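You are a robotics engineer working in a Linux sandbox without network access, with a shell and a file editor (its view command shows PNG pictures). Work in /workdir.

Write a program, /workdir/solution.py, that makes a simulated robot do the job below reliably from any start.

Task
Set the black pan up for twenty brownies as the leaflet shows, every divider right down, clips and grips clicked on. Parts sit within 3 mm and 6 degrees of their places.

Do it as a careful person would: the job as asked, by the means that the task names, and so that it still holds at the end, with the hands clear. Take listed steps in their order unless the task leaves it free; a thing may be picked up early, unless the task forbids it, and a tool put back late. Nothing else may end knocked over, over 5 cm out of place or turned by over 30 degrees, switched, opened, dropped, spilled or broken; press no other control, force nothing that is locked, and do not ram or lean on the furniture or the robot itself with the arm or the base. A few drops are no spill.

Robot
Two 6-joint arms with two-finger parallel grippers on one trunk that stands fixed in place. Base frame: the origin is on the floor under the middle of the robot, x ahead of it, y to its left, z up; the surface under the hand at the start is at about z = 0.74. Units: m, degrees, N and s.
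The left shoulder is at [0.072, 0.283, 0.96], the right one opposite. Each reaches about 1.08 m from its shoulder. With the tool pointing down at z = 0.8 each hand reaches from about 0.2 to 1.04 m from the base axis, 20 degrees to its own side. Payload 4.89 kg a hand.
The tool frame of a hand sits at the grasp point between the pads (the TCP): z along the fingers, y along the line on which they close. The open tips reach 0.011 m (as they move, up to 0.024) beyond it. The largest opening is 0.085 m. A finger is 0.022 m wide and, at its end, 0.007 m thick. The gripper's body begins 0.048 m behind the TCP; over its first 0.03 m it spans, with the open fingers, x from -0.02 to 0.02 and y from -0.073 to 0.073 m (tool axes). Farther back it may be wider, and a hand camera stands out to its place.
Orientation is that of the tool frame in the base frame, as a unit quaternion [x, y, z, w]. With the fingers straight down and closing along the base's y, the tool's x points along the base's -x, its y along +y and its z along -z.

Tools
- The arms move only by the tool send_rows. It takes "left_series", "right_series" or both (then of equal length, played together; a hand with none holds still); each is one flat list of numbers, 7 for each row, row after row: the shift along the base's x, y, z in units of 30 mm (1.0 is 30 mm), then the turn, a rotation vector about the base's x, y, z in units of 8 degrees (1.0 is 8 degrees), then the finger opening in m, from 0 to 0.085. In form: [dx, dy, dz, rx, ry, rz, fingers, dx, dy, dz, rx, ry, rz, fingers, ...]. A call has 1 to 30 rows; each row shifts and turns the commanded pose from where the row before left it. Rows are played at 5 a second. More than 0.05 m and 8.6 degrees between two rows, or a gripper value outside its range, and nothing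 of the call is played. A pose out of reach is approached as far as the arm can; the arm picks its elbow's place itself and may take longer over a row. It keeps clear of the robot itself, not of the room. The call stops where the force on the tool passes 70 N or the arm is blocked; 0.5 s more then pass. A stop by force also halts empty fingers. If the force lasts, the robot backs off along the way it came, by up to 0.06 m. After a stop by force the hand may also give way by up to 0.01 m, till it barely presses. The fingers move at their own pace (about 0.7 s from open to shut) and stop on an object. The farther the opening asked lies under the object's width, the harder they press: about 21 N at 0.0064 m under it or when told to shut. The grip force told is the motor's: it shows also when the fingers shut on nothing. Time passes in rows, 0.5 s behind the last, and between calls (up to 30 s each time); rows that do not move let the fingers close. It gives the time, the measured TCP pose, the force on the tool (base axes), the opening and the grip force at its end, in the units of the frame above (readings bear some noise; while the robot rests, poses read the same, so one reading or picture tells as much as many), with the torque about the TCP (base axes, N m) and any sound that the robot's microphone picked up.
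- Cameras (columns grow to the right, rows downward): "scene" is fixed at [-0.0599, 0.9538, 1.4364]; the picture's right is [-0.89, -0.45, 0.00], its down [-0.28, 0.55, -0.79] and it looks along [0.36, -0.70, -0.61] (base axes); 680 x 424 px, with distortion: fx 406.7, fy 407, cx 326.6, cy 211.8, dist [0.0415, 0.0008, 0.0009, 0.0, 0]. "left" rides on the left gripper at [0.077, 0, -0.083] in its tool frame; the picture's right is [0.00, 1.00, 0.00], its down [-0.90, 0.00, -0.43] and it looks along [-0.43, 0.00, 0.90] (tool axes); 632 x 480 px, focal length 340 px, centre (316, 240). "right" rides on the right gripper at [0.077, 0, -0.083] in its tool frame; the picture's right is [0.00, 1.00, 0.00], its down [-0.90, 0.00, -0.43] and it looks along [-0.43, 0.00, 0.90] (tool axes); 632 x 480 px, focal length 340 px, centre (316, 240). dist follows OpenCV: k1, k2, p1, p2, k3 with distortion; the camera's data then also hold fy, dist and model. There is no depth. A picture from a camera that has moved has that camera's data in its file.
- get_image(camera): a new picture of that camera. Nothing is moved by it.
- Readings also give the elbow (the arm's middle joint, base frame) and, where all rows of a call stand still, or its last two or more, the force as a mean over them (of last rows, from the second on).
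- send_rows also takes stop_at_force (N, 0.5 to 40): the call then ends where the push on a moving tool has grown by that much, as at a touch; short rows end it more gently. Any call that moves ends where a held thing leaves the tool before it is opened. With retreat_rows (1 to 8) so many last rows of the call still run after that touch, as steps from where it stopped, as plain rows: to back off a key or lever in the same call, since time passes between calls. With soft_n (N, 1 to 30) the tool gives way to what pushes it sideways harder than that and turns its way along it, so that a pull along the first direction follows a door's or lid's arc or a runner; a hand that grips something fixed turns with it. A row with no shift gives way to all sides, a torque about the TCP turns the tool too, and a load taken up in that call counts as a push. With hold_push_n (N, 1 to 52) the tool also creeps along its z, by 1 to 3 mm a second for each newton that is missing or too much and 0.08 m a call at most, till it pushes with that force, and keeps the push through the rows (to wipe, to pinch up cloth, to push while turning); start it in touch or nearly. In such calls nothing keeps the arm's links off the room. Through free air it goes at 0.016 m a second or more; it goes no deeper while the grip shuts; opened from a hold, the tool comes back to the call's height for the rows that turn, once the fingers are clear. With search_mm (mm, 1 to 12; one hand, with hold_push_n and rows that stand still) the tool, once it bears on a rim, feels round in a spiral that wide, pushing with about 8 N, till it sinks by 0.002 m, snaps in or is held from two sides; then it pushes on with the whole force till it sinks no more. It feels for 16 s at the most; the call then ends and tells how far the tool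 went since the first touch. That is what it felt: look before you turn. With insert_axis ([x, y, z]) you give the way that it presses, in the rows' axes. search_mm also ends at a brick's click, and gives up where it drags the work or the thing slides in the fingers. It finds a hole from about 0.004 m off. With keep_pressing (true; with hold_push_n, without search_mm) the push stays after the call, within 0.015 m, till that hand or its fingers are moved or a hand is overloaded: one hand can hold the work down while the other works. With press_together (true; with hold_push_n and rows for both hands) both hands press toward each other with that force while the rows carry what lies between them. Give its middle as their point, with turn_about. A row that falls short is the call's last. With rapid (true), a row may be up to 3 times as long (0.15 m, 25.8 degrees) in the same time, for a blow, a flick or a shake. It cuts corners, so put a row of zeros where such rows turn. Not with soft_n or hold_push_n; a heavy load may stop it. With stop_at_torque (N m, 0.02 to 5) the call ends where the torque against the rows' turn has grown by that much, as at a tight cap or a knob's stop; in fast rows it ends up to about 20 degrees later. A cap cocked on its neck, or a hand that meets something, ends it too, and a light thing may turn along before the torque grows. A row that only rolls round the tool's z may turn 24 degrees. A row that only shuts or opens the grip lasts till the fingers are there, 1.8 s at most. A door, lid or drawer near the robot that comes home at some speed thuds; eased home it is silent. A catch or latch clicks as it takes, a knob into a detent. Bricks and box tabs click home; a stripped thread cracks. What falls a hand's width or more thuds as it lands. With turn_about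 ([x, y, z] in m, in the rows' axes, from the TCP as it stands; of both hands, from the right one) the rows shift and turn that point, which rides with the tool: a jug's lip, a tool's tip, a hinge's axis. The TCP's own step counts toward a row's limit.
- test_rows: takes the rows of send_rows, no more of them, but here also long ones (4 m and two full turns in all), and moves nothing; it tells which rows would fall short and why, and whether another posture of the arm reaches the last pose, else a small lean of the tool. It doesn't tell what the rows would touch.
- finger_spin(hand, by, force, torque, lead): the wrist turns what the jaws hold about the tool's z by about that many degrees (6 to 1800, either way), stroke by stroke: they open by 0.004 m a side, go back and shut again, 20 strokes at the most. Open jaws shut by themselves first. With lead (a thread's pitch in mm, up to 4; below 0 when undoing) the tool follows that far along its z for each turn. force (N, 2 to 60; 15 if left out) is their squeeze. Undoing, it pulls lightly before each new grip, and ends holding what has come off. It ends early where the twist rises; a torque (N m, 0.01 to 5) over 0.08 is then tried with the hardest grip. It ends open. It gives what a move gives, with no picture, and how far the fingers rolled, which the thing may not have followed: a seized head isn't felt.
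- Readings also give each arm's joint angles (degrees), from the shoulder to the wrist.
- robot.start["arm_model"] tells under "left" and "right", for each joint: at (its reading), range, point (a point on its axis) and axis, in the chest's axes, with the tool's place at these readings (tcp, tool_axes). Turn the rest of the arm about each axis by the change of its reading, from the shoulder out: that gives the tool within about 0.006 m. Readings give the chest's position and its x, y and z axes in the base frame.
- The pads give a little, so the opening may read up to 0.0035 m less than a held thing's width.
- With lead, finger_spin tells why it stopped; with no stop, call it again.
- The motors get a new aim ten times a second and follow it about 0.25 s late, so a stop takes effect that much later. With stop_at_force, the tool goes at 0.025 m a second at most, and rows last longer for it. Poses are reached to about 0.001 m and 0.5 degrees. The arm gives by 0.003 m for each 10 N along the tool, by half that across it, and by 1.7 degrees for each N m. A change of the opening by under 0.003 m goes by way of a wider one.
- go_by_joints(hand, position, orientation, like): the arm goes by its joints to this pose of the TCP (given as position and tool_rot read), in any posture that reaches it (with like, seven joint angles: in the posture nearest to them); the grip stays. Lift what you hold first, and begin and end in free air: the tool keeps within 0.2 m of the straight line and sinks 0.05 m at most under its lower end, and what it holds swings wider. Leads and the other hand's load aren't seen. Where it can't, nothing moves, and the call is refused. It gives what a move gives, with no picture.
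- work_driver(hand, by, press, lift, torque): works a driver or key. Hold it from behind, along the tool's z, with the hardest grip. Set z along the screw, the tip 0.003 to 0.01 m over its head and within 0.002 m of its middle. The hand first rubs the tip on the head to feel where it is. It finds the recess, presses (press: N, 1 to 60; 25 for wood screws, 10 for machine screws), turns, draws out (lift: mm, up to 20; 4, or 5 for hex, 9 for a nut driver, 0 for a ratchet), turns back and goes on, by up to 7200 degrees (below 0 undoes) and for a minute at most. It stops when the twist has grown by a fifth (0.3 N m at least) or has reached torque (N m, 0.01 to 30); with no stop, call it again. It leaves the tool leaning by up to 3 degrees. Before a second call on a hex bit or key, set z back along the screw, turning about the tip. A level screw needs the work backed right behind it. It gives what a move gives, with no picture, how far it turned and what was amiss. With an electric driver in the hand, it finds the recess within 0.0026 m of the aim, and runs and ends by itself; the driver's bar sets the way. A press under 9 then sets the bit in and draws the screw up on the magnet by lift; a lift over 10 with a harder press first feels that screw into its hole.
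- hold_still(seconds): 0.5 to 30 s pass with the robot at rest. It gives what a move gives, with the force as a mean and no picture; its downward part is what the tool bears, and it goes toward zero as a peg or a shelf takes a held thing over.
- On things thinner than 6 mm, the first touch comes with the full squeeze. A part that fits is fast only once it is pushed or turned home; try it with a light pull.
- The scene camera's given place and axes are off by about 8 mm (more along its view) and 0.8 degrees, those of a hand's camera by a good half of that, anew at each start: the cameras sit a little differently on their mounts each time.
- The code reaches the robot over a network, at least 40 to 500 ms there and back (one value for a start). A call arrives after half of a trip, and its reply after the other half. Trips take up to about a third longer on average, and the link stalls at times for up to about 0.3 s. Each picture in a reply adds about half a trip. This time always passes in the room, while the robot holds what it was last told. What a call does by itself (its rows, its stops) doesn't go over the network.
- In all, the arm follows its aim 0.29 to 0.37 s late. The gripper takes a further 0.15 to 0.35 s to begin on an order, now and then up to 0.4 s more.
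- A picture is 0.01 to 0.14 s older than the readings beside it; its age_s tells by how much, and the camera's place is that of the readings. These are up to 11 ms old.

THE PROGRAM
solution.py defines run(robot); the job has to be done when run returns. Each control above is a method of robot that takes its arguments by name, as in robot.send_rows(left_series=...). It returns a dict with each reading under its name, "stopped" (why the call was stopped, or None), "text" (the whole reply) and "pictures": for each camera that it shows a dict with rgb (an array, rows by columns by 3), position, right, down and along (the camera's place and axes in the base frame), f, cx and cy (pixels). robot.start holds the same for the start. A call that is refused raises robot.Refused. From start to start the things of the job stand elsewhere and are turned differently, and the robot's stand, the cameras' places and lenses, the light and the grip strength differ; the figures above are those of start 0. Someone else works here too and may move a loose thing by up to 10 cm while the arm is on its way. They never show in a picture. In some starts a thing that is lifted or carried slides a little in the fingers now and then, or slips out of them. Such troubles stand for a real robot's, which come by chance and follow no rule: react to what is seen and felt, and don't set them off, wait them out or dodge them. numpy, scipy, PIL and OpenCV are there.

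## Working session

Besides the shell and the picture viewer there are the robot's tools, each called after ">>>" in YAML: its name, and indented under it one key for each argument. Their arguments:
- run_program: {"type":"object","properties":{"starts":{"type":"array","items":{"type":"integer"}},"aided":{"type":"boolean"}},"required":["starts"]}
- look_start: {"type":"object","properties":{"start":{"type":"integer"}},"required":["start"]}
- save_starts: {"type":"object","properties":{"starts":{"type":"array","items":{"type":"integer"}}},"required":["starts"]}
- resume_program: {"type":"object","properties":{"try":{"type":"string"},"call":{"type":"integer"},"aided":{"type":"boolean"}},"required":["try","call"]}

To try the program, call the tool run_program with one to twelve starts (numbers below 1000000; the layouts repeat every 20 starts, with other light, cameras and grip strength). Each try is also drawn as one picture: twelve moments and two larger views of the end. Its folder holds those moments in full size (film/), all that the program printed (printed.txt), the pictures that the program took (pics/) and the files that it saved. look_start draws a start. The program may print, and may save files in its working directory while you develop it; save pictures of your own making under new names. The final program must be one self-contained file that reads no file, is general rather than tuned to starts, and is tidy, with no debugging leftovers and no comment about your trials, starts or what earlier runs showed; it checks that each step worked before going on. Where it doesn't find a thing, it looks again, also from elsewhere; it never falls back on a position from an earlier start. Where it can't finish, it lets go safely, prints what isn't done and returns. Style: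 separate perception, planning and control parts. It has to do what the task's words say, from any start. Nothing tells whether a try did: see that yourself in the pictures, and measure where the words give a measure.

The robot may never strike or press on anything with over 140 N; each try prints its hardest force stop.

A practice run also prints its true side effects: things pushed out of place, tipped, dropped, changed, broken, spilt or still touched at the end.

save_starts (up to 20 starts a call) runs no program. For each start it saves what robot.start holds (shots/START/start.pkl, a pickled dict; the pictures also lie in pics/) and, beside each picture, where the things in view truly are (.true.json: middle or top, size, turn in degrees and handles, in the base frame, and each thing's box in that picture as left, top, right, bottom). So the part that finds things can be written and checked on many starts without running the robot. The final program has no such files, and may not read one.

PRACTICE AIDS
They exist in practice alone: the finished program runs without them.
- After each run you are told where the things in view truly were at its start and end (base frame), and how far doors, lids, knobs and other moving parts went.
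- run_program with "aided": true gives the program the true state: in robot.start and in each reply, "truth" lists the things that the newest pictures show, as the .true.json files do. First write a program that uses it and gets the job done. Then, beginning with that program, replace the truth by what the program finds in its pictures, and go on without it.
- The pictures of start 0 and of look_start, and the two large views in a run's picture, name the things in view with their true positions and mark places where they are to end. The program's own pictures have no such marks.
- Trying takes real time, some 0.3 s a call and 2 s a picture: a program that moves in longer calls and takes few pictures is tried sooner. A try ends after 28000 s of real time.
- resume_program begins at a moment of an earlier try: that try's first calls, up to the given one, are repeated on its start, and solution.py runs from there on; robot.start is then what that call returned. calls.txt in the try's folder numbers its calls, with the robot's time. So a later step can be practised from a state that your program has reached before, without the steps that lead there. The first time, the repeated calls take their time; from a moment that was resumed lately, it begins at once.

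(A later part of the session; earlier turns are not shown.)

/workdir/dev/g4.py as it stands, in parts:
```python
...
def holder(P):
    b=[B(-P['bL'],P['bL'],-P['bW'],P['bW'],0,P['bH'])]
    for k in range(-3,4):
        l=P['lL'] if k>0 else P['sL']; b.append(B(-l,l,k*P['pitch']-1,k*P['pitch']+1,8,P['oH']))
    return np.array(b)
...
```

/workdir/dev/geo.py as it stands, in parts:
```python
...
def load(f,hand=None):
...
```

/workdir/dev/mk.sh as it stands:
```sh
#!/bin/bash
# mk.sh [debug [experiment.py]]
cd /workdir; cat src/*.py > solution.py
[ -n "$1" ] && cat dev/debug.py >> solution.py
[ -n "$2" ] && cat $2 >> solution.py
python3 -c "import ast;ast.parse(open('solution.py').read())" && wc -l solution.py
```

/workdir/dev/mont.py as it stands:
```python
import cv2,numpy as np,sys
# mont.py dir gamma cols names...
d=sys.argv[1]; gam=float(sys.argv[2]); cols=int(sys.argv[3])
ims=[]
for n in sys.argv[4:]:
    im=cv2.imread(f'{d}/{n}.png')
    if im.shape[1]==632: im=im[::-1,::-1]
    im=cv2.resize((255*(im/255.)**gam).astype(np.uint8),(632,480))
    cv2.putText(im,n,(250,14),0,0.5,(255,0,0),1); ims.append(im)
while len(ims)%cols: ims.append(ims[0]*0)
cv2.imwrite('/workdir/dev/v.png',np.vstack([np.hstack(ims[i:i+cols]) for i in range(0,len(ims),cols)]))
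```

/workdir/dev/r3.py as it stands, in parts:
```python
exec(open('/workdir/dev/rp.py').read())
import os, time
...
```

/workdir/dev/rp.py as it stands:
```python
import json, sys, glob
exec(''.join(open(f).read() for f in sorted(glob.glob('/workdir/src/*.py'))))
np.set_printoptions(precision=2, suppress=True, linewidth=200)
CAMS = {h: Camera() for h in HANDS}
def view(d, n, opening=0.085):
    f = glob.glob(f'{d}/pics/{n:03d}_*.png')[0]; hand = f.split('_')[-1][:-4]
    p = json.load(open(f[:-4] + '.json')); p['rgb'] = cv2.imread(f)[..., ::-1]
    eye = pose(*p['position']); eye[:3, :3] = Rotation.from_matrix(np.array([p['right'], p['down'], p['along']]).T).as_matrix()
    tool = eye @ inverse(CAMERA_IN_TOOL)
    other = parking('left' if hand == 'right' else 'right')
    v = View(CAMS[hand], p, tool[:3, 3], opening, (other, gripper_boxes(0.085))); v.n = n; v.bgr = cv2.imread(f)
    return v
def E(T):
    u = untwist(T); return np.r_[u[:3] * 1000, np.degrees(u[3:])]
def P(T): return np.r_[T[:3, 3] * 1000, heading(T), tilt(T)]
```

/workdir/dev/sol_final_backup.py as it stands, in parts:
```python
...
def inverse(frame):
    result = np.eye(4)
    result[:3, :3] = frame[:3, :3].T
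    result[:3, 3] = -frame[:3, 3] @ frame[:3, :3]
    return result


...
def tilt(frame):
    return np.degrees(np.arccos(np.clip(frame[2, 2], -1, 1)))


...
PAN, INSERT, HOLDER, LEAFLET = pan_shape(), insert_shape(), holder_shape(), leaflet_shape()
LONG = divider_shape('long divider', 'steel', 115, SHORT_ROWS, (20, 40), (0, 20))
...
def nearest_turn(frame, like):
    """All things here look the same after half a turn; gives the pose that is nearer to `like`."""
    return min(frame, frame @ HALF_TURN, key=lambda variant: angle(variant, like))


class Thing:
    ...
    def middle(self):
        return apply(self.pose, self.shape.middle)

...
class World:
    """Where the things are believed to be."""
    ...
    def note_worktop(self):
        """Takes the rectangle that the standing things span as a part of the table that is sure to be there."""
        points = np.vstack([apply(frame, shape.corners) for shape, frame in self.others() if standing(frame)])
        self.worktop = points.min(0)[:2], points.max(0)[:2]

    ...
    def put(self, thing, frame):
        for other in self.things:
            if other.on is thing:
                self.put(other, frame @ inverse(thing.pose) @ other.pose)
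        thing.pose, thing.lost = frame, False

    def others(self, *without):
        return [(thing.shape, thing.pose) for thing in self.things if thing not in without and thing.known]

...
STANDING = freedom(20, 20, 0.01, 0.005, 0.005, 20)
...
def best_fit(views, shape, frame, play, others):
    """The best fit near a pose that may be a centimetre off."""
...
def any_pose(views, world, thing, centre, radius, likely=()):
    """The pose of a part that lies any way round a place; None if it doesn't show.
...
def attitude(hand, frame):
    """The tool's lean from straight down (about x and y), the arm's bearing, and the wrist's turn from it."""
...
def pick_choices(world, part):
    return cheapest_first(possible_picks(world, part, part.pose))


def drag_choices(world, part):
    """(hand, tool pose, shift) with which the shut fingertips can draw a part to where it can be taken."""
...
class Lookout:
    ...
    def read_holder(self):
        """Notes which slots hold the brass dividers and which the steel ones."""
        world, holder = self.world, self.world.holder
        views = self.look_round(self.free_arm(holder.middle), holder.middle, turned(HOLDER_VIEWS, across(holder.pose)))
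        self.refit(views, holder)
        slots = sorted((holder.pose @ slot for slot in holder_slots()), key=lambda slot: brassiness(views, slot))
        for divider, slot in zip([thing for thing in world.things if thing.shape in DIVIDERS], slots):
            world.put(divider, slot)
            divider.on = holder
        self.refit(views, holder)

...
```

```bash
cd /workdir/runs/048_start509; awk '{printf "%s:%s:%s  ", $1,$2,substr($4,1,4)} NR%10==0{print ""}' calls.txt | sed -n 9,24p; ls pics | grep png | tr '\n' ' '; ls film
```

```text
81:146.7:send  82:149.6:send  83:151.0:send  84:152.7:send  85:155.2:send  86:158.2:send  87:161.2:send  88:162.8:send  89:164.8:send  90:166.2:send  
91:166.4:test  92:168.7:send  93:168.8:get_  94:169.8:test  95:173.4:send  96:173.6:test  97:173.8:test  98:177.7:send  99:177.9:get_  100:178.3:test  
101:180.1:send  102:181.6:send  103:182.9:send  104:185.6:send  105:187.1:send  106:187.2:get_  107:189.4:send  108:189.6:test  109:189.8:test  110:191.5:send  
111:191.7:test  112:198.6:send  113:200.1:send  114:200.3:get_  115:200.5:test  116:203.6:send  117:203.7:get_  118:204.0:test  119:207.3:send  120:207.4:get_  
121:207.7:test  122:210.0:send  123:210.3:get_  124:210.6:test  125:213.8:send  126:214.0:get_  127:214.3:test  128:217.3:send  129:217.5:get_  130:232.2:test  
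131:236.6:send  132:236.9:test  133:240.9:send  134:241.1:get_  135:242.4:test  136:246.1:send  137:246.3:test  138:246.5:test  139:250.3:send  140:253.2:send  
141:256.1:send  142:259.6:send  143:260.7:send  144:261.8:send  145:263.2:send  146:263.4:test  147:267.7:send  148:267.8:get_  149:268.1:test  150:271.2:send  
151:271.4:get_  152:271.7:test  153:275.1:send  154:275.3:get_  155:275.6:test  156:277.9:send  157:278.0:get_  158:278.3:test  159:281.5:send  160:281.7:get_  
161:282.0:test  162:285.1:send  163:285.4:get_  164:297.0:test  165:302.1:send  166:302.3:test  167:306.3:send  168:306.5:get_  169:307.7:test  170:311.4:send  
171:311.5:test  172:311.7:test  173:315.3:send  174:318.2:send  175:321.4:send  176:324.9:send  177:325.9:send  178:327.0:send  179:328.4:send  180:328.6:test  
181:332.3:send  182:332.5:get_  183:332.7:test  184:336.0:send  185:336.2:get_  186:336.4:test  187:338.7:send  188:338.9:get_  189:339.2:test  190:342.4:send  
191:342.6:get_  192:342.9:test  193:345.8:send  194:345.9:get_  195:354.1:test  196:358.2:send  197:358.4:test  198:362.4:send  199:362.6:get_  200:363.7:test  
201:367.4:send  202:367.5:test  203:367.7:test  204:371.4:send  205:374.2:send  206:377.2:send  207:380.9:send  208:382.1:send  209:383.1:send  210:384.6:send  
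211:384.8:test  212:389.4:send  213:389.6:get_  214:389.9:test  215:392.9:send  216:393.1:get_  217:393.4:test  218:396.9:send  219:397.0:get_  220:397.4:test  
221:399.6:send  222:399.8:get_  223:400.1:test  224:403.3:send  225:403.5:get_  226:403.8:test  227:406.9:send  228:407.1:get_  229:416.1:test  230:420.9:send  
231:421.1:test  232:425.1:send  233:425.4:get_  234:426.4:test  235:430.1:send  236:430.2:test  237:430.4:test  238:434.1:send  239:436.9:send  240:440.1:send  
000_left.png 000_right.png 000_scene.png 006_left.png 012_right.png 016_right.png 019_right.png 023_right.png 026_right.png 032_left.png 036_left.png 039_left.png 043_left.png 050_right.png 053_right.png 061_left.png 068_left.png 090_left.png 113_left.png 120_right.png 128_right.png 138_right.png 141_right.png 144_right.png 147_right.png 151_right.png 154_right.png 160_left.png 176_right.png 179_right.png 183_right.png 186_right.png 189_right.png 192_right.png 198_left.png 214_right.png 217_right.png 220_right.png 223_right.png 226_right.png 232_left.png 247_right.png 250_right.png 254_right.png 257_right.png 260_right.png 263_right.png 269_left.png 284_right.png 287_right.png 290_right.png 293_right.png 296_right.png 302_left.png 317_right.png 320_right.png 323_right.png 326_right.png 329_right.png 332_right.png 338_left.png 353_right.png 356_right.png 359_right.png 362_right.png 365_right.png 368_right.png 374_left.png 389_right.png 392_right.png 395_right.png 398_right.png 401_right.png 406_left.png 421_right.png 424_right.png 427_right.png 431_right.png 434_right.png 437_right.png 442_left.png 457_right.png 460_right.png 463_right.png 466_right.png 469_right.png 472_right.png 478_left.png 492_right.png 495_right.png 499_right.png 502_right.png 505_right.png 508_right.png 513_left.png 00_0s.png
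01_29s.png
02_85s.png
03_114s.png
04_144s.png
05_200s.png
06_260s.png
07_374s.png
08_480s.png
09_611s.png
10_846s.png
11_906s.png
```

```bash
cd /workdir; python3 dev/mont.py runs/048_start509/pics 0.8 3 128_right 138_right 141_right 144_right 147_right 151_right 154_right 176_right 179_right; dev/mk.sh d
```

```text
1875 solution.py
```

View /workdir/dev/v.png

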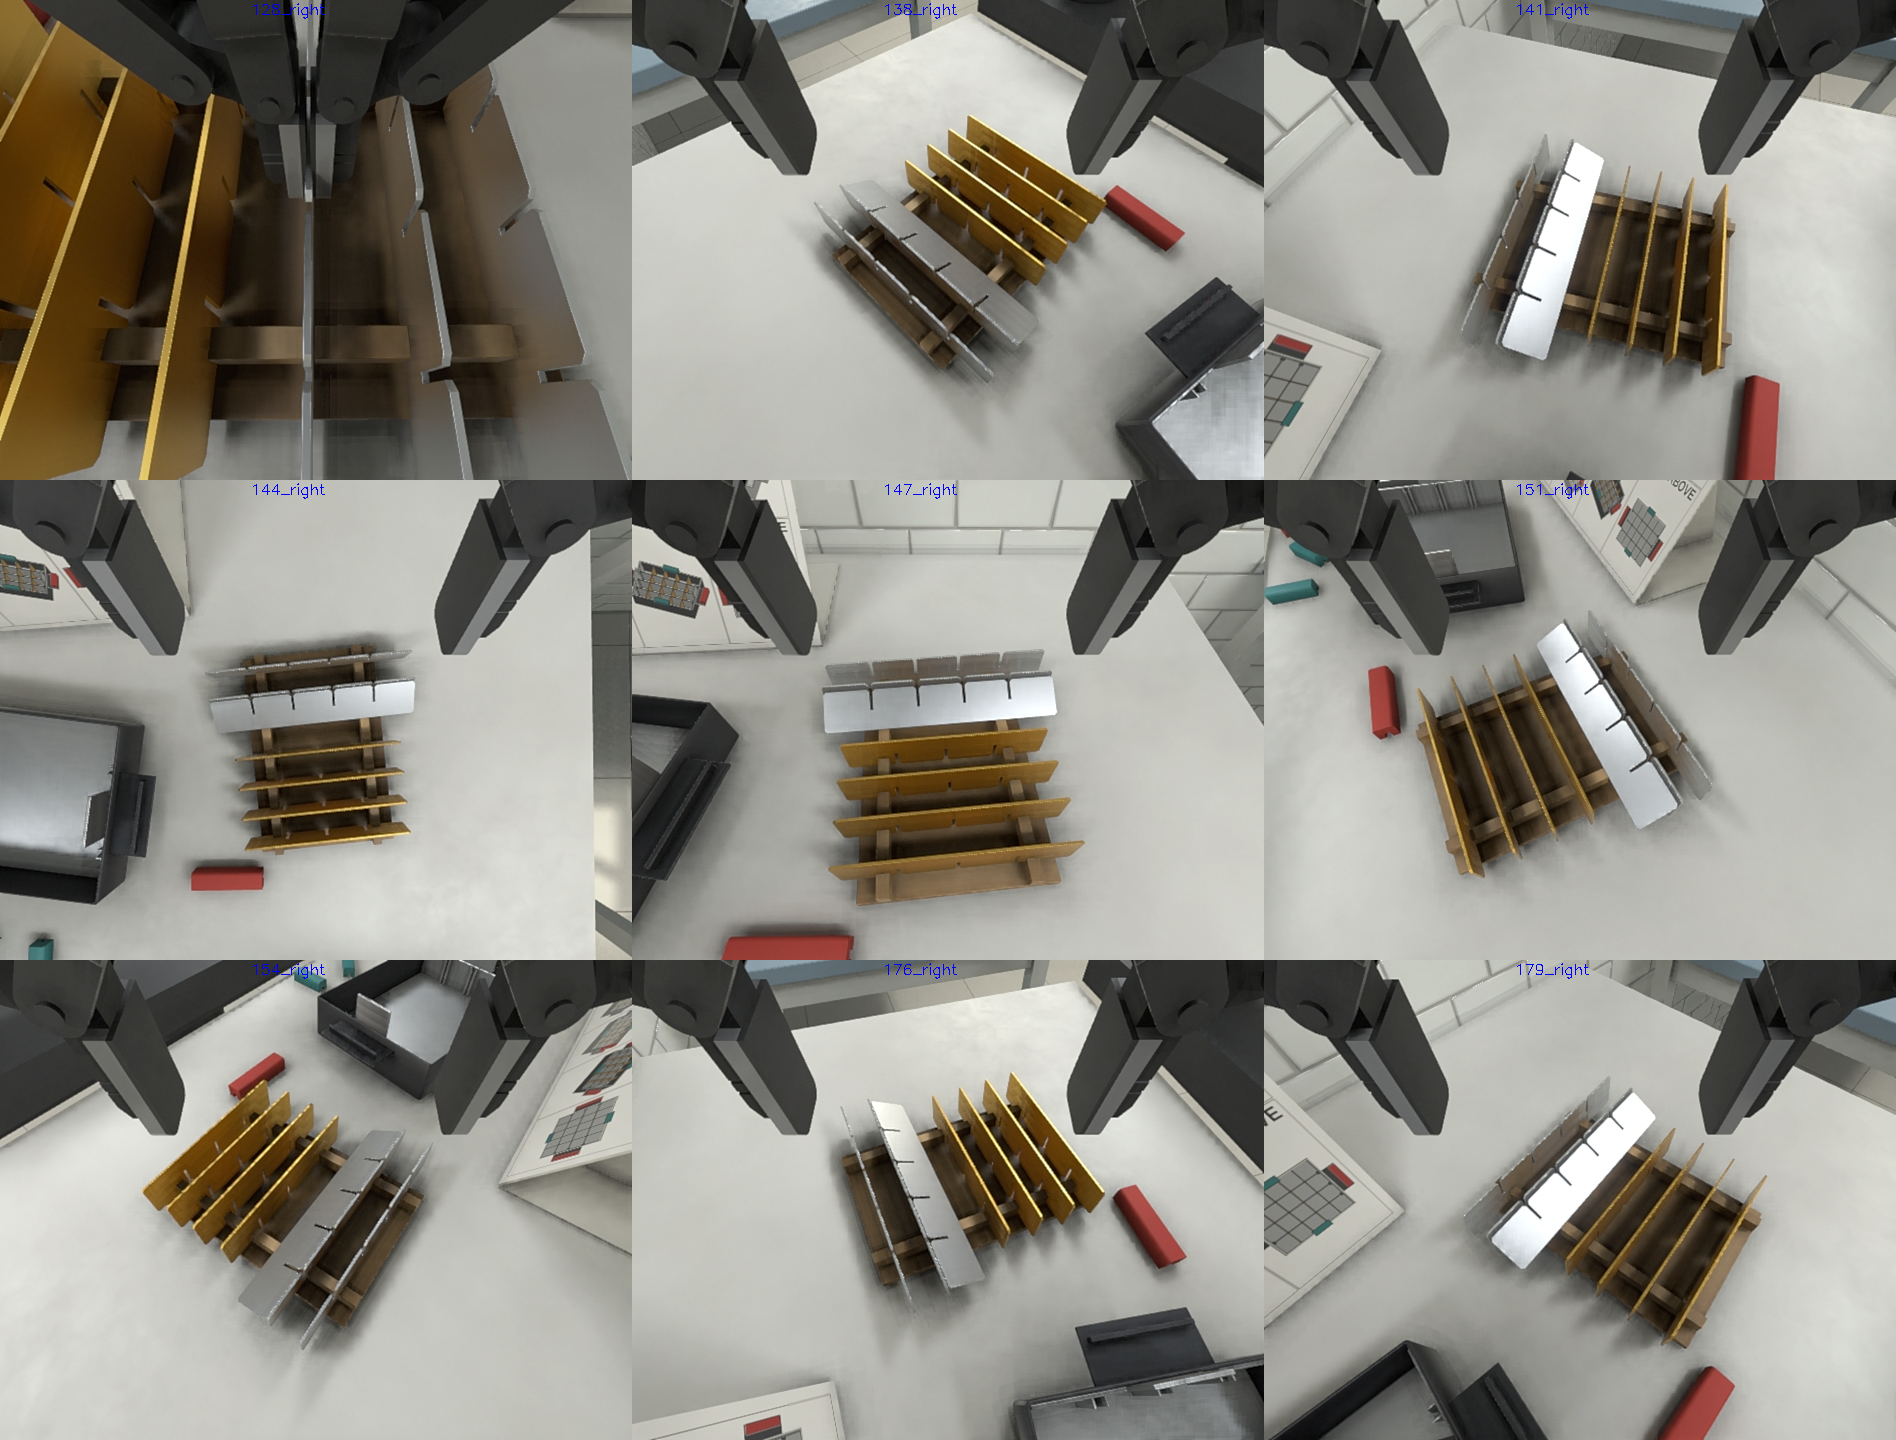

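>>> run_program:
  starts: [509]
  aided: true

```text
start 509: the program ran to its end; ended at 681 s after 426 calls; force stops 0; side effects: none; picture: runs/049_start509/film.png
truly, at the start (base frame, m): square-cornered baking pan middle [0.444, 0.137, 0.768], turned -97.0 degrees; lifting insert middle [0.462, 0.462, 0.78], turned 179.0 degrees; long divider middle [0.526, -0.206, 0.768], turned -84.0 degrees; long divider middle [0.559, -0.202, 0.768], turned -84.0 degrees; long divider middle [0.592, -0.199, 0.768], turned -84.0 degrees; short divider middle [0.395, -0.219, 0.768], turned -84.0 degrees; short divider middle [0.428, -0.216, 0.768], turned -84.0 degrees; short divider middle [0.461, -0.212, 0.768], turned -84.0 degrees; short divider middle [0.493, -0.209, 0.768], turned -84.0 degrees; rim clip middle [0.251, 0.21, 0.748], turned -50.0 degrees; handle grip middle [0.246, 0.302, 0.749], turned -71.0 degrees; rim clip middle [0.232, 0.128, 0.748], turned 178.0 degrees; handle grip middle [0.337, -0.1, 0.749], turned 1.0 degrees; leaflet middle [0.736, 0.164, 0.873], turned -86.0 degrees; strip holder middle [0.493, -0.209, 0.751], turned -84.0 degrees
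truly, at the end (base frame, m): square-cornered baking pan middle [0.443, 0.137, 0.768], turned -97.0 degrees; lifting insert middle [0.443, 0.137, 0.787], turned 82.0 degrees; long divider middle [0.397, 0.143, 0.77], turned -98.0 degrees; long divider middle [0.443, 0.136, 0.77], turned -98.0 degrees; long divider middle [0.488, 0.131, 0.77], turned -97.0 degrees; short divider middle [0.452, 0.205, 0.77], turned 173.0 degrees; short divider middle [0.446, 0.16, 0.77], turned 173.0 degrees; short divider middle [0.434, 0.068, 0.77], turned 173.0 degrees; short divider middle [0.44, 0.114, 0.77], turned 173.0 degrees; rim clip middle [0.348, 0.149, 0.799], turned -97.0 degrees; handle grip middle [0.463, 0.288, 0.797], turned -98.0 degrees; rim clip middle [0.538, 0.124, 0.799], turned 82.0 degrees; handle grip middle [0.423, -0.014, 0.797], turned -97.0 degrees
The pan is set up.
```

```bash
cd /workdir; cp dev/sol_045.py solution.py; for f in x_drag x_drop x_flat x_inner; do echo "--- $f"; cat dev/$f.py; done; echo; cat dev/off.py | head -60; cat dev/t25.py; grep -n "calibrated\|correct holder\|spot" runs/049_start509/log.txt | head -20
```

```text
--- x_drag

_wrap(Arm, 'wipe', lambda self, *a: self.pose, lambda self, s, r, *a: log('    wipe', (self.pose - s)[:3, 3] * 1000, self.readings[self.hand + '_wrist_force'], self.readings['stopped']))
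def experiment(job, robot):
    global drag_choices
    w, L = job.world, job.lookout
    job.attempt(L.survey); job.attempt(job.fill, job.seats[0], recover=job.recover)
    def topple(part, x, y, roll):
        arm = job.fetch(part)
        if arm.hand == 'right' and y > 0.3:
            _, frame, second = handover_choices('right', 'left', part.shape, arm.load.grasp)[0] if handover_choices('right', 'left', part.shape, arm.load.grasp) else (0, None, None)
            job.hand_over(arm, frame, second); arm = arm.other
        fr = [pose(x, y, 0, yaw, roll=r - arm.load.grasp.roll) for yaw in (0, 90, 180, 270) for r in (roll, -roll)]
        fr = [raised(f, TABLE_Z + 0.003 - min(lowest(part.shape.boxes, f), lowest(gripper_boxes(arm.load.grasp.opening), arm.load.tool_at(f)))) for f in fr]
        f = min([f for f in fr if arm.alone().reaches(arm.load.tool_at(f)) and w.room(gripper_boxes(0.05), arm.load.tool_at(f), part) > 0.02], key=lambda f: strain(arm.hand, arm.load.tool_at(f)))
        arm.alone().travel(arm.load.tool_at(raised(f, 0.03))); arm.move(arm.load.tool_at(f), 0.01)
        o = arm.load.grasp.opening; arm.load = None; arm.withdraw(o + 0.01); part.lost = True; L.find(part)
    def drag(part, pitch, roll, direction):
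        global drag_choices
        points = apply(part.pose, part.shape.corners); yaw = wrap(heading(part.pose), 180)
        tool = pose(*part.middle, yaw, pitch, roll) @ FINGERS_DOWN @ pose(z=-tip_reach(0)); tool = raised(tool, points[:, 2].max() - lowest(gripper_boxes(0), tool))
        shift = apply(pose(yaw=yaw + direction), [0.035, 0, 0]); before = part.pose
        if not np.isfinite(strain('left', tool)) or min(w.room(gripper_boxes(0), f, part) for f in (tool, pose(*shift) @ tool)) < 0.01: return log('TRIAL skipped')
        drag_choices = lambda *a: [('left', tool, shift)]
        job.draw_clear(part); part.lost = True
        views = L.look_round(job.arms['left'], part.middle, [(0, 0, 0.3), (50, 30, 0.3)]); L.spot(views, part, part.middle, 0.12, True)
        log('TRIAL', part.shape.name, pitch, roll, direction, 'asked', shift * 1000, 'got', (part.pose - before)[:3, 3] * 1000, 'turn %.1f' % angle(part.pose, before))
    for index, x, y, roll in ((3, 0.6, 0.68, 30), (10, 0.47, 0.5, 0)):
        part = w.things[index]
        if index == 3:
            g = [c for c in pick_choices(w, part) if c[1] == 'right' and handover_choices('right', 'left', LONG, c[2])][0][2]
            _f = job.fetch; job.fetch = lambda part: (job.pick(job.arms['right'].alone(), part, g), job.arms['right'])[1]
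        topple(part, x, y, roll); job.fetch = _f
        for a in ((0, 0, 90), (0, 25, 270), (25, 0, 0), (0, -50, 180), (0, 50, 90), (0, 0, 270)): drag(part, *a)
    for index, x, y in ((10, 0.47, 0.5), (11, 0.5, 0.42)):
        for k in range(3): topple(w.things[index], x, y, 50)
--- x_drop

# injected drops in the real flow
_place0 = Job.place
_V = {}
def _place(self, arm, seat):
    i = self.seats.index(seat)
    if i not in _V: return _place0(self, arm, seat)
    share = _V.pop(i); load = arm.load; turn = self.way_in(arm, load, seat)
    goal = load.tool_at(raised(seat.pose @ turn, seat.lip + 0.018))
    way = [arm.pose] + route(self.world, arm.hand, arm.pose, goal, 0.002, load)
    frames = [arm.pose] + [f for a, b in zip(way, way[1:]) for f in between(arm.hand, a, b, 0.02)[1:] + [b]]
    k = max(2, int(share * len(frames))); frames = (frames + [goal] * 3)[:k + 4]
    rows = arm._rows(frames)
    for r in rows[k:]: r[6] = load.grasp.width + 0.008
    arm.load = None; arm._send(rows); arm.asked = rows[-1][6]; arm.grip(arm.asked)
    self.world.put(load.part, arm.pose @ load.pose); load.part.lost = True
    log('DROP', load.part.shape.name, 'share %.2f' % share, load.part.middle * 1000)
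    raise Setback('injected drop')
Job.place = _place
def experiment(job, robot):
    rng = np.random.default_rng(int(robot.start['pictures']['left']['rgb'].astype(np.int64).sum() % 100003))
    for i in [0, 1 + rng.integers(3), 4 + rng.integers(4), 8 + rng.integers(2), 10 + rng.integers(2)]: _V[int(i)] = rng.uniform(0.1, 0.95)
    job.run()
--- x_flat

def experiment(job, robot):
    arm, eye = job.arms['left'], job.arms['right']
    def truth():
        eye.look()
        return min([t for t in eye.readings['truth'] if 'long' in t['name']], key=lambda t: np.linalg.norm(np.array(t['centre']) - (0.32, 0.18, 0.74)))
    R = arm.readings
    arm.asked = 0.05
    arm.move(pose(0.35, 0.18, 0.95) @ FINGERS_DOWN)
    eye.move(raised(eye.pose, 0.05)); eye.move(viewpoint(np.array([0.36, 0.17, 0.745]), 70, 50, 0.3))
    for at, lean, roll, extra in [(46, 0, 0, 0), (69, 0, 0, 0), (46, 0, -1, 3), (46, 0, 0, 5), (46, 20, 0, 0), (46, 35, 0, 0), (46, 35, -1, 2), (46, 50, 0, 0), (46, 50, -1, 2), (104, 0, 0, 0), (115, 0, 0, 0)]:
        t = truth(); yaw = wrap(t['yaw'], 180)
        if t['centre'][1] > 0.192: break
        tool = pose(*t['centre'][:2], 0.741 + 0.011 * np.sin(np.radians(lean)), yaw) @ pose(at * MM + 0.011 * np.cos(np.radians(lean)) * (lean > 0) * -1, roll=roll) @ pose(pitch=-lean) @ FINGERS_DOWN @ pose(z=-tip_reach(0.04))
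        arm.asked = 0.048
        arm.move(raised(tool, 0.03)); arm.settle(raised(tool, 0.008))
        arm.feel(raised(tool, -0.007), 3, stride=MM)
        if extra: arm._send(arm._rows([arm.pose, raised(arm.pose, -extra * MM)]))
        log('TRIAL', at, lean, roll, extra, 'touch %.1f' % ((arm.pose[2, 3] - tool[2, 3]) * 1000), R['left_wrist_force'], _e(inverse(tool) @ arm.pose))
        for ask in (37, 33.6):
            arm.grip(ask * MM); t2 = truth()
            log('TRIAL   ask', ask, 'open %.1f' % (arm.opening * 1000), R['left_finger_force'], 'z %.1f' % ((arm.pose[2, 3] - tool[2, 3]) * 1000), R['left_wrist_force'], R['left_ft_torque'], t2['centre'], t2['tilt'], t2['foot_top_z'], _N[0])
            if arm.opening < 0.0392: break
        P = arm.pose; arm._send(arm._rows(between('left', P, raised(P, 0.02), 0.005))); t2 = truth()
        log('TRIAL   lifted %.1f' % (arm.opening * 1000), R['left_finger_force'], t2['centre'], t2['tilt'])
        arm.feel(raised(P, 0.003), 3); arm.grip(0.05); arm.move(raised(arm.pose, 0.06))
--- x_inner

def experiment(job, robot):
    arm = job.arms['right']; R = arm.readings
    job.arms['left'].park()
    arm.move(pose(0.45, 0.0, 0.98) @ FINGERS_DOWN)
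    rng = np.random.default_rng(1); out = []
    for i in range(700):
        x, y = rng.uniform(0.22, 0.6), rng.uniform(0.1, 0.5)
        z = rng.choice([0.775, 0.775, 0.81, 0.86, 0.93, 1.0])
        lean = rng.choice([0, 0, 15, 30]); d = rng.uniform(0, 2 * np.pi)
        goal = twist(np.radians([0, 0, 0, lean * np.cos(d), lean * np.sin(d), 0])) @ pose(yaw=rng.uniform(-150, 150)) @ FINGERS_DOWN
        goal[:3, 3] = x, y, z
        if not np.isfinite(strain('right', goal)): continue
        rows = arm._rows(between('right', arm.pose, goal, 0.4, 70))
        try: text = robot.test_rows(**arm._series(rows))['text']
        except robot.Refused as e: text = 'REFUSED ' + str(e)
        out.append((goal, text))
    _pk.dump(out, open('inner.pkl', 'wb'))

import pickle,glob,time,sys
for f in ('a_geometry','b_perception'): exec(open('/workdir/src/%s.py'%f).read())
np.set_printoptions(precision=2,suppress=True,linewidth=200)
def lastpose(L,h):
    T=pose(*L[h+'_position']); T[:3,:3]=Rotation.from_quat(L[h+'_tool_rot']).as_matrix(); return T
class Run:
    def __init__(s,d):
        s.d=d; s.cams={h:Camera() for h in HANDS}
        s.get('surveyL'); s.get('surveyR')
    def files(s,pat): return sorted(glob.glob(s.d+'/*_'+pat+'.pkl'))
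    def load(s,f):
        p=pickle.load(open(f,'rb')); h=p['hand']; o=HANDS[1-HANDS.index(h)]; L=p['last']
        v=View(s.cams[h],p,L[h+'_position'],L[h+'_opening'],(lastpose(L,o),gripper_boxes(L[o+'_opening'])))
        v.truth=p['truth']; v.name=f.split('start')[-1][:-4]; v.L=L; v.raw=p['rgb']; v.hand=h; return v
    def get(s,pat): return [s.load(f) for f in s.files(pat)]
def true(v,name): return [t for t in v.truth if name in t['name']]
def tpose(t): return pose(t['centre'][0],t['centre'][1],t['foot_top_z'][0],t['yaw']+(90 if 'grip' in t['name'] and t['size'][0]<0.05 else 0))
def err(T,t):
    G=tpose(t); return np.r_[(T[:3,3]-G[:3,3])*1000,wrap(heading(T)-heading(G),180)]
def draw(v,items,z=1,gam=0.8,others=()):
    im=cv2.resize((255*(v.raw[...,::-1]/255.)**gam).astype(np.uint8),None,fx=z,fy=z,interpolation=cv2.INTER_CUBIC)
    for shape,T in items:
        _,px,n=contour(v,shape,T,others)
        for q in px: cv2.circle(im,tuple(((q+0.5)*z*16-8).astype(int)),10,(255,0,255),-1,cv2.LINE_AA,4)
    im=im[::-1,::-1].copy(); cv2.putText(im,v.name,(200,14),0,0.5,(255,0,0),1); return im
def sheet(ims,cols,name='/workdir/dev/v.png'):
    H=max(i.shape[0] for i in ims); W=max(i.shape[1] for i in ims)
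    ims=[cv2.copyMakeBorder(i,0,H-i.shape[0]+2,0,W-i.shape[1]+2,0) for i in ims]
    while len(ims)%cols: ims.append(ims[0]*0)
    cv2.imwrite(name,np.vstack([np.hstack(ims[i:i+cols]) for i in range(0,len(ims),cols)]))
RUNS=sorted(glob.glob('/workdir/runs/01[12]_start*'),key=lambda s:int(s.split('start')[1]))
def calibrated(d):
    r=Run(d); M,r.pan=pickle.load(open('/workdir/dev/cal.pkl','rb'))[d]
    for h in HANDS: r.cams[h].mount=M[h]
    return r
def rep(F): return ' '.join('%.2f/%.2f'%(a,f.support) for a,f in F[:4])
exec(open('/workdir/dev/lv.py').read())
R='038_start43'
for n in (23,24,25,28,31):
    k=pickle.load(open('/workdir/runs/%s/%03d.pkl'%(R,n),'rb'))
    print(n,k['t'],k['hand'],k['opening'],np.array(k['tcp'])*1000,[(t['centre'],t['tilt'],t['yaw'],t['foot_top_z']) for t in k['truth'] if 'insert' in t['name'] or 'pan' in t['name']], apply(k['world'][2][1],INSERT.middle)*1000)
sheet([draw(lv(R,n),[]) for n in (23,24,25)],3)
11:  52.4   spot holder True 0.94/170 0.94/170 err [ 0.  -0.7 -0. ] yaw -0.3 tilt 0.0/0 3s pics [1, 2] index 1 (0.55,) [ 493.  -209.7  751. ]
12:  52.4   spot insert True 0.96/313 0.96/313 err [ 0.6 -0.8 -0. ] yaw 0.2 tilt 0.0/0 7s pics [1, 2] index 2 (0.55,) [462.6 461.2 780. ]
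13:  52.4   spot rim clip True 0.99/185 0.99/185 err [-1.3  0.2  0. ] yaw -0.2 tilt 0.0/0 2s pics [1, 2] index 10 (0.55,) [230.7 128.2 748. ]
14:  52.4   spot handle grip True 1.00/246 1.00/246 err [-0.4 -0.1 -0. ] yaw -0.4 tilt 0.0/0 2s pics [1, 2] index 11 (0.55,) [ 336.6 -100.1  749. ]
15:  52.4   spot rim clip True 0.98/190 0.98/190 err [-0.9 -0.   0. ] yaw 0.0 tilt 0.0/0 1s pics [1, 2] index 12 (0.55,) [250.1 210.  748. ]
16:  52.4   spot handle grip True 1.00/246 1.00/246 err [-0.5 -0.4  0. ] yaw 0.3 tilt 0.0/0 1s pics [1, 2] index 13 (0.55,) [245.5 301.6 749. ]
19:  85.5   correct holder True 0.75/415 0.75/415 [ 0.5 -0.1 -0.  -0.   0.   0.2] err [ 0.1 -0.2 -0. ] yaw -0.2 tilt 0.0/0
20:  85.5   correct holder True 1.00/277 [-0.  0. -0. -0.  0. -0.] err [ 0.1 -0.2 -0. ] yaw -0.2 tilt 0.0/0
53: 173.6   correct holder True 0.99/173 [-0.1 -0.2 -0.  -0.   0.  -0.1] err [ 0.3 -0.3 -0. ] yaw -0.2 tilt 0.0/0
80: 227.5   correct holder True 1.00/172 [-0.3  0.1 -0.  -0.   0.   0.1] err [ 0.3 -0.6 -0. ] yaw -0.2 tilt 0.0/0
107: 282.5   correct holder True 1.00/179 [ 0.3 -0.3 -0.  -0.  -0.  -0. ] err [ 0.5 -0.3 -0. ] yaw -0.2 tilt 0.0/0
134: 336.7   correct holder True 1.00/185 [ 0.  -0.3 -0.  -0.   0.  -0.1] err [ 0.8 -0.3 -0. ] yaw -0.2 tilt 0.0/0
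156: 378.2   correct holder True 1.00/192 [-0.1  0.3 -0.  -0.   0.  -0. ] err [ 0.5 -0.5 -0. ] yaw -0.3 tilt 0.0/0
178: 422.0   correct holder True 1.00/191 [ 0.2 -0.4 -0.  -0.   0.   0.1] err [ 0.8 -0.2 -0. ] yaw -0.2 tilt 0.0/0
200: 464.6   correct holder True 1.00/200 [-0.   0.2 -0.  -0.   0.  -0.1] err [-0.4 -0.3 -0. ] yaw -0.2 tilt 0.0/0
```

```bash
cd /workdir; cat dev/lv.py; cat > dev/u1.py <<'EOF'
exec(open('/workdir/dev/rp.py').read())
import pickle, time
d = '/workdir/runs/048_start509'
k = pickle.load(open('/workdir/runs/049_start509/020.pkl', 'rb'))
print(k['hand'], k['t'])
ks = [pickle.load(open(f, 'rb')) for f in sorted(glob.glob('/workdir/runs/049_start509/0[012]*.pkl'))]
for k in ks[:18]: CAMS[k['hand']].mount, CAMS[k['hand']].white = k['mount'], k['white']
k = next(k for k in ks if k['t'] > 170)
w = World()
for t, (name, T, lost, on) in zip(w.things, k['world']):
    t.pose, t.lost, t.on = T, lost, (w.things[on] if on is not None else None)
w.note_worktop()
part = min([t for t in w.things if t.shape is LONG], key=lambda t: t.middle[0]); part.lost, part.on = True, None
for nums in ((138, 141, 144, 147, 151, 154), (176, 179, 183, 186, 189, 192), (214, 217, 220, 223, 226), (492, 495, 499, 502, 505, 508)):
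    views = [view(d, n) for n in nums]
    r = best_fit(views, HOLDER, w.holder.pose, STANDING, w.others(w.holder)); w.put(w.holder, r.pose)
    part.lost = True
    f = any_pose(views, w, part, np.r_[part.middle[:2], 0.765], 0.12)
    w.put(part, f)
    print('holder', P(w.holder.pose), r.support, 'part', part.middle * 1000, 'in holder', E(inverse(w.holder.pose) @ nearest_turn(f, w.holder.pose)), 'tilt', tilt(f))
    print(' picks', len(pick_choices(w, part)))
    for hand, tool, shift in itertools.islice(drag_choices(w, part), 2): print('  drag', hand, tool[:3, 3] * 1000, attitude(hand, tool), shift * 1000)
pickle.dump([(t.pose, t.lost, w.things.index(t.on) if t.on else None) for t in w.things], open('/workdir/dev/w509.pkl', 'wb'))
EOF
python3 dev/u1.py
```

```text
# load views saved by the harness
import pickle,glob,time,sys,os
for f in ('a_geometry','b_perception','c_planning'): exec(open('/workdir/src/%s.py'%f).read())
np.set_printoptions(precision=2,suppress=True,linewidth=200)
SH={s.name:s for s in globals().values() if isinstance(s,Shape)}
def lv(d,n,cams=None):
    d=d if d.startswith('/') else '/workdir/runs/'+d
    p=pickle.load(open('%s/%03d.pkl'%(d,n),'rb')); rgb=cv2.imread('%s/%03d.png'%(d,n))[...,::-1]
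    cam=(cams or {}).get(p['hand'])
    if cam is None:
        cam=Camera(); cam.mount,cam.white=p['mount'],p['white']
        if cams is not None: cams[p['hand']]=cam
    v=View(cam,dict(p['pic'],rgb=rgb),p['tcp'],p['opening'],p['other']); v.raw=rgb; v.truth=p['truth']; v.hand=p['hand']; v.name='%s/%d'%(d.split('/')[-1],n)
    w=World()
    for t,(name,fr,lost,on) in zip(w.things,p['world']): t.pose,t.lost,t.on=fr,lost,(None if on is None else w.things[on])
    v.world=w; return v
def draw(v,items,z=1,gam=0.8,others=()):
    im=cv2.resize((255*(v.raw[...,::-1]/255.)**gam).astype(np.uint8),None,fx=z,fy=z,interpolation=cv2.INTER_CUBIC)
    for shape,T in items:
        _,px,n=contour(v,shape,T,others)
        for q in px: cv2.circle(im,tuple(((q+0.5)*z*16-8).astype(int)),10,(255,0,255),-1,cv2.LINE_AA,4)
    im=im[::-1,::-1].copy(); cv2.putText(im,v.name,(200,14),0,0.5,(255,0,0),1); return im
def sheet(ims,cols,name='/workdir/dev/v.png'):
    H=max(i.shape[0] for i in ims); W=max(i.shape[1] for i in ims)
    ims=[cv2.copyMakeBorder(i,0,H-i.shape[0]+2,0,W-i.shape[1]+2,0) for i in ims]
    while len(ims)%cols: ims.append(ims[0]*0)
    cv2.imwrite(name,np.vstack([np.hstack(ims[i:i+cols]) for i in range(0,len(ims),cols)]))
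def true(v,name): return [t for t in v.truth if name in t['name']]
right 221.9Traceback (most recent call last):
  File "/workdir/dev/u1.py", line 20, in <module>
    print('holder', P(w.holder.pose), r.support, 'part', part.middle * 1000, 'in holder', E(inverse(w.holder.pose) @ nearest_turn(f, w.holder.pose)), 'tilt', tilt(f))
                                                         ^^^^^^^^^^^
  File "<string>", line 269, in middle
  File "<string>", line 49, in apply
TypeError: 'NoneType' object is not subscriptable
```

```bash
cd /workdir; python3 - <<'EOF'
s=open('dev/u1.py').read()
s=s.replace("""    f = any_pose(views, w, part, np.r_[part.middle[:2], 0.765], 0.12)
""","""    print('holder', P(w.holder.pose), r.support)
    for radius in (0.12, 0.22):
        f = any_pose(views, w, part, np.r_[0.526, -0.206, 0.765], radius)
        print(radius, f is not None)
        if f is not None: break
    else: continue
""")
open('dev/u1.py','w').write(s)
EOF
python3 dev/u1.py; cat runs/048_start509/pics/138_right.json | head -50 | tr -d '\n ' ; echo; ls runs/049_start509/pics | head -5; cat runs/048_start509/pics/000_right.json | tr -d '\n '; echo;  cat runs/049_start509/pics/000_right.json | tr -d '\n '
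```

```text
right 221.9
holder [ 492.61 -209.11  740.     95.84    0.  ] 0.8219749652294854
0.12 False
0.22 False
holder [ 492.74 -209.09  740.     95.85    0.  ] 0.8505291005291006
0.12 True
holder [ 492.74 -209.09  740.     95.85    0.  ] 0.8505291005291006 part [ 541.16 -204.07  772.58] in holder [  0.06 -31.46  22.41  59.41  -0.    -0.02] tilt 59.4101428191682
 picks 0
  drag right [ 541.16 -204.07  807.62] [ 0.   -0.    9.45 -9.45] [-17.5   30.31   0.  ]
  drag right [ 541.16 -204.07  807.62] [ 0.   -0.    9.45 20.55] [-17.5   30.31   0.  ]
holder [ 492.91 -208.99  740.     95.87    0.  ] 0.9587813620071685
0.12 True
holder [ 492.91 -208.99  740.     95.87    0.  ] 0.9587813620071685 part [ 541.19 -203.73  772.86] in holder [  0.32 -31.37  22.65  59.31  -0.06  -0.01] tilt 59.31224357271733
 picks 0
  drag right [ 541.19 -203.73  807.93] [ 0.   -0.    9.49 -9.49] [-17.5   30.31   0.  ]
  drag right [ 541.19 -203.73  807.93] [ 0.   -0.    9.49 20.51] [-17.5   30.31   0.  ]
holder [ 492.96 -208.84  740.     95.82    0.  ] 0.940251572327044
0.12 True
holder [ 492.96 -208.84  740.     95.82    0.  ] 0.940251572327044 part [ 540.85 -198.59  772.7 ] in holder [  5.33 -31.43  22.58  59.61   0.06   0.  ] tilt 59.610002665452164
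 picks 0
  drag right [ 540.85 -198.59  807.68] [  0.    -0.    10.06 -10.06] [-17.5   30.31   0.  ]
  drag right [ 540.85 -198.59  807.68] [ 0.   -0.   10.06 19.94] [-17.5   30.31   0.  ]
{"position":[0.6353,-0.0741,1.0604],"right":[0.7661,-0.6427,-0.0023],"down":[-0.5543,-0.6626,0.5038],"along":[-0.3253,-0.3847,-0.8639],"f":339.5,"cx":316.0,"cy":240.0,"age_s":0.05}
000_left.json
000_left.png
000_right.json
000_right.png
000_scene.json
{"position":[0.6198,-0.3115,1.0838],"right":[-0.001,1.0,-0.0008],"down":[0.9033,0.0012,0.4292],"along":[0.4292,-0.0003,-0.9033],"f":339.5,"cx":316.0,"cy":240.0,"age_s":0.044}
{"position":[0.6198,-0.3115,1.0838],"right":[-0.001,1.0,-0.0008],"down":[0.9033,0.0012,0.4292],"along":[0.4292,-0.0003,-0.9033],"f":339.5,"cx":316.0,"cy":240.0,"age_s":0.044}
```

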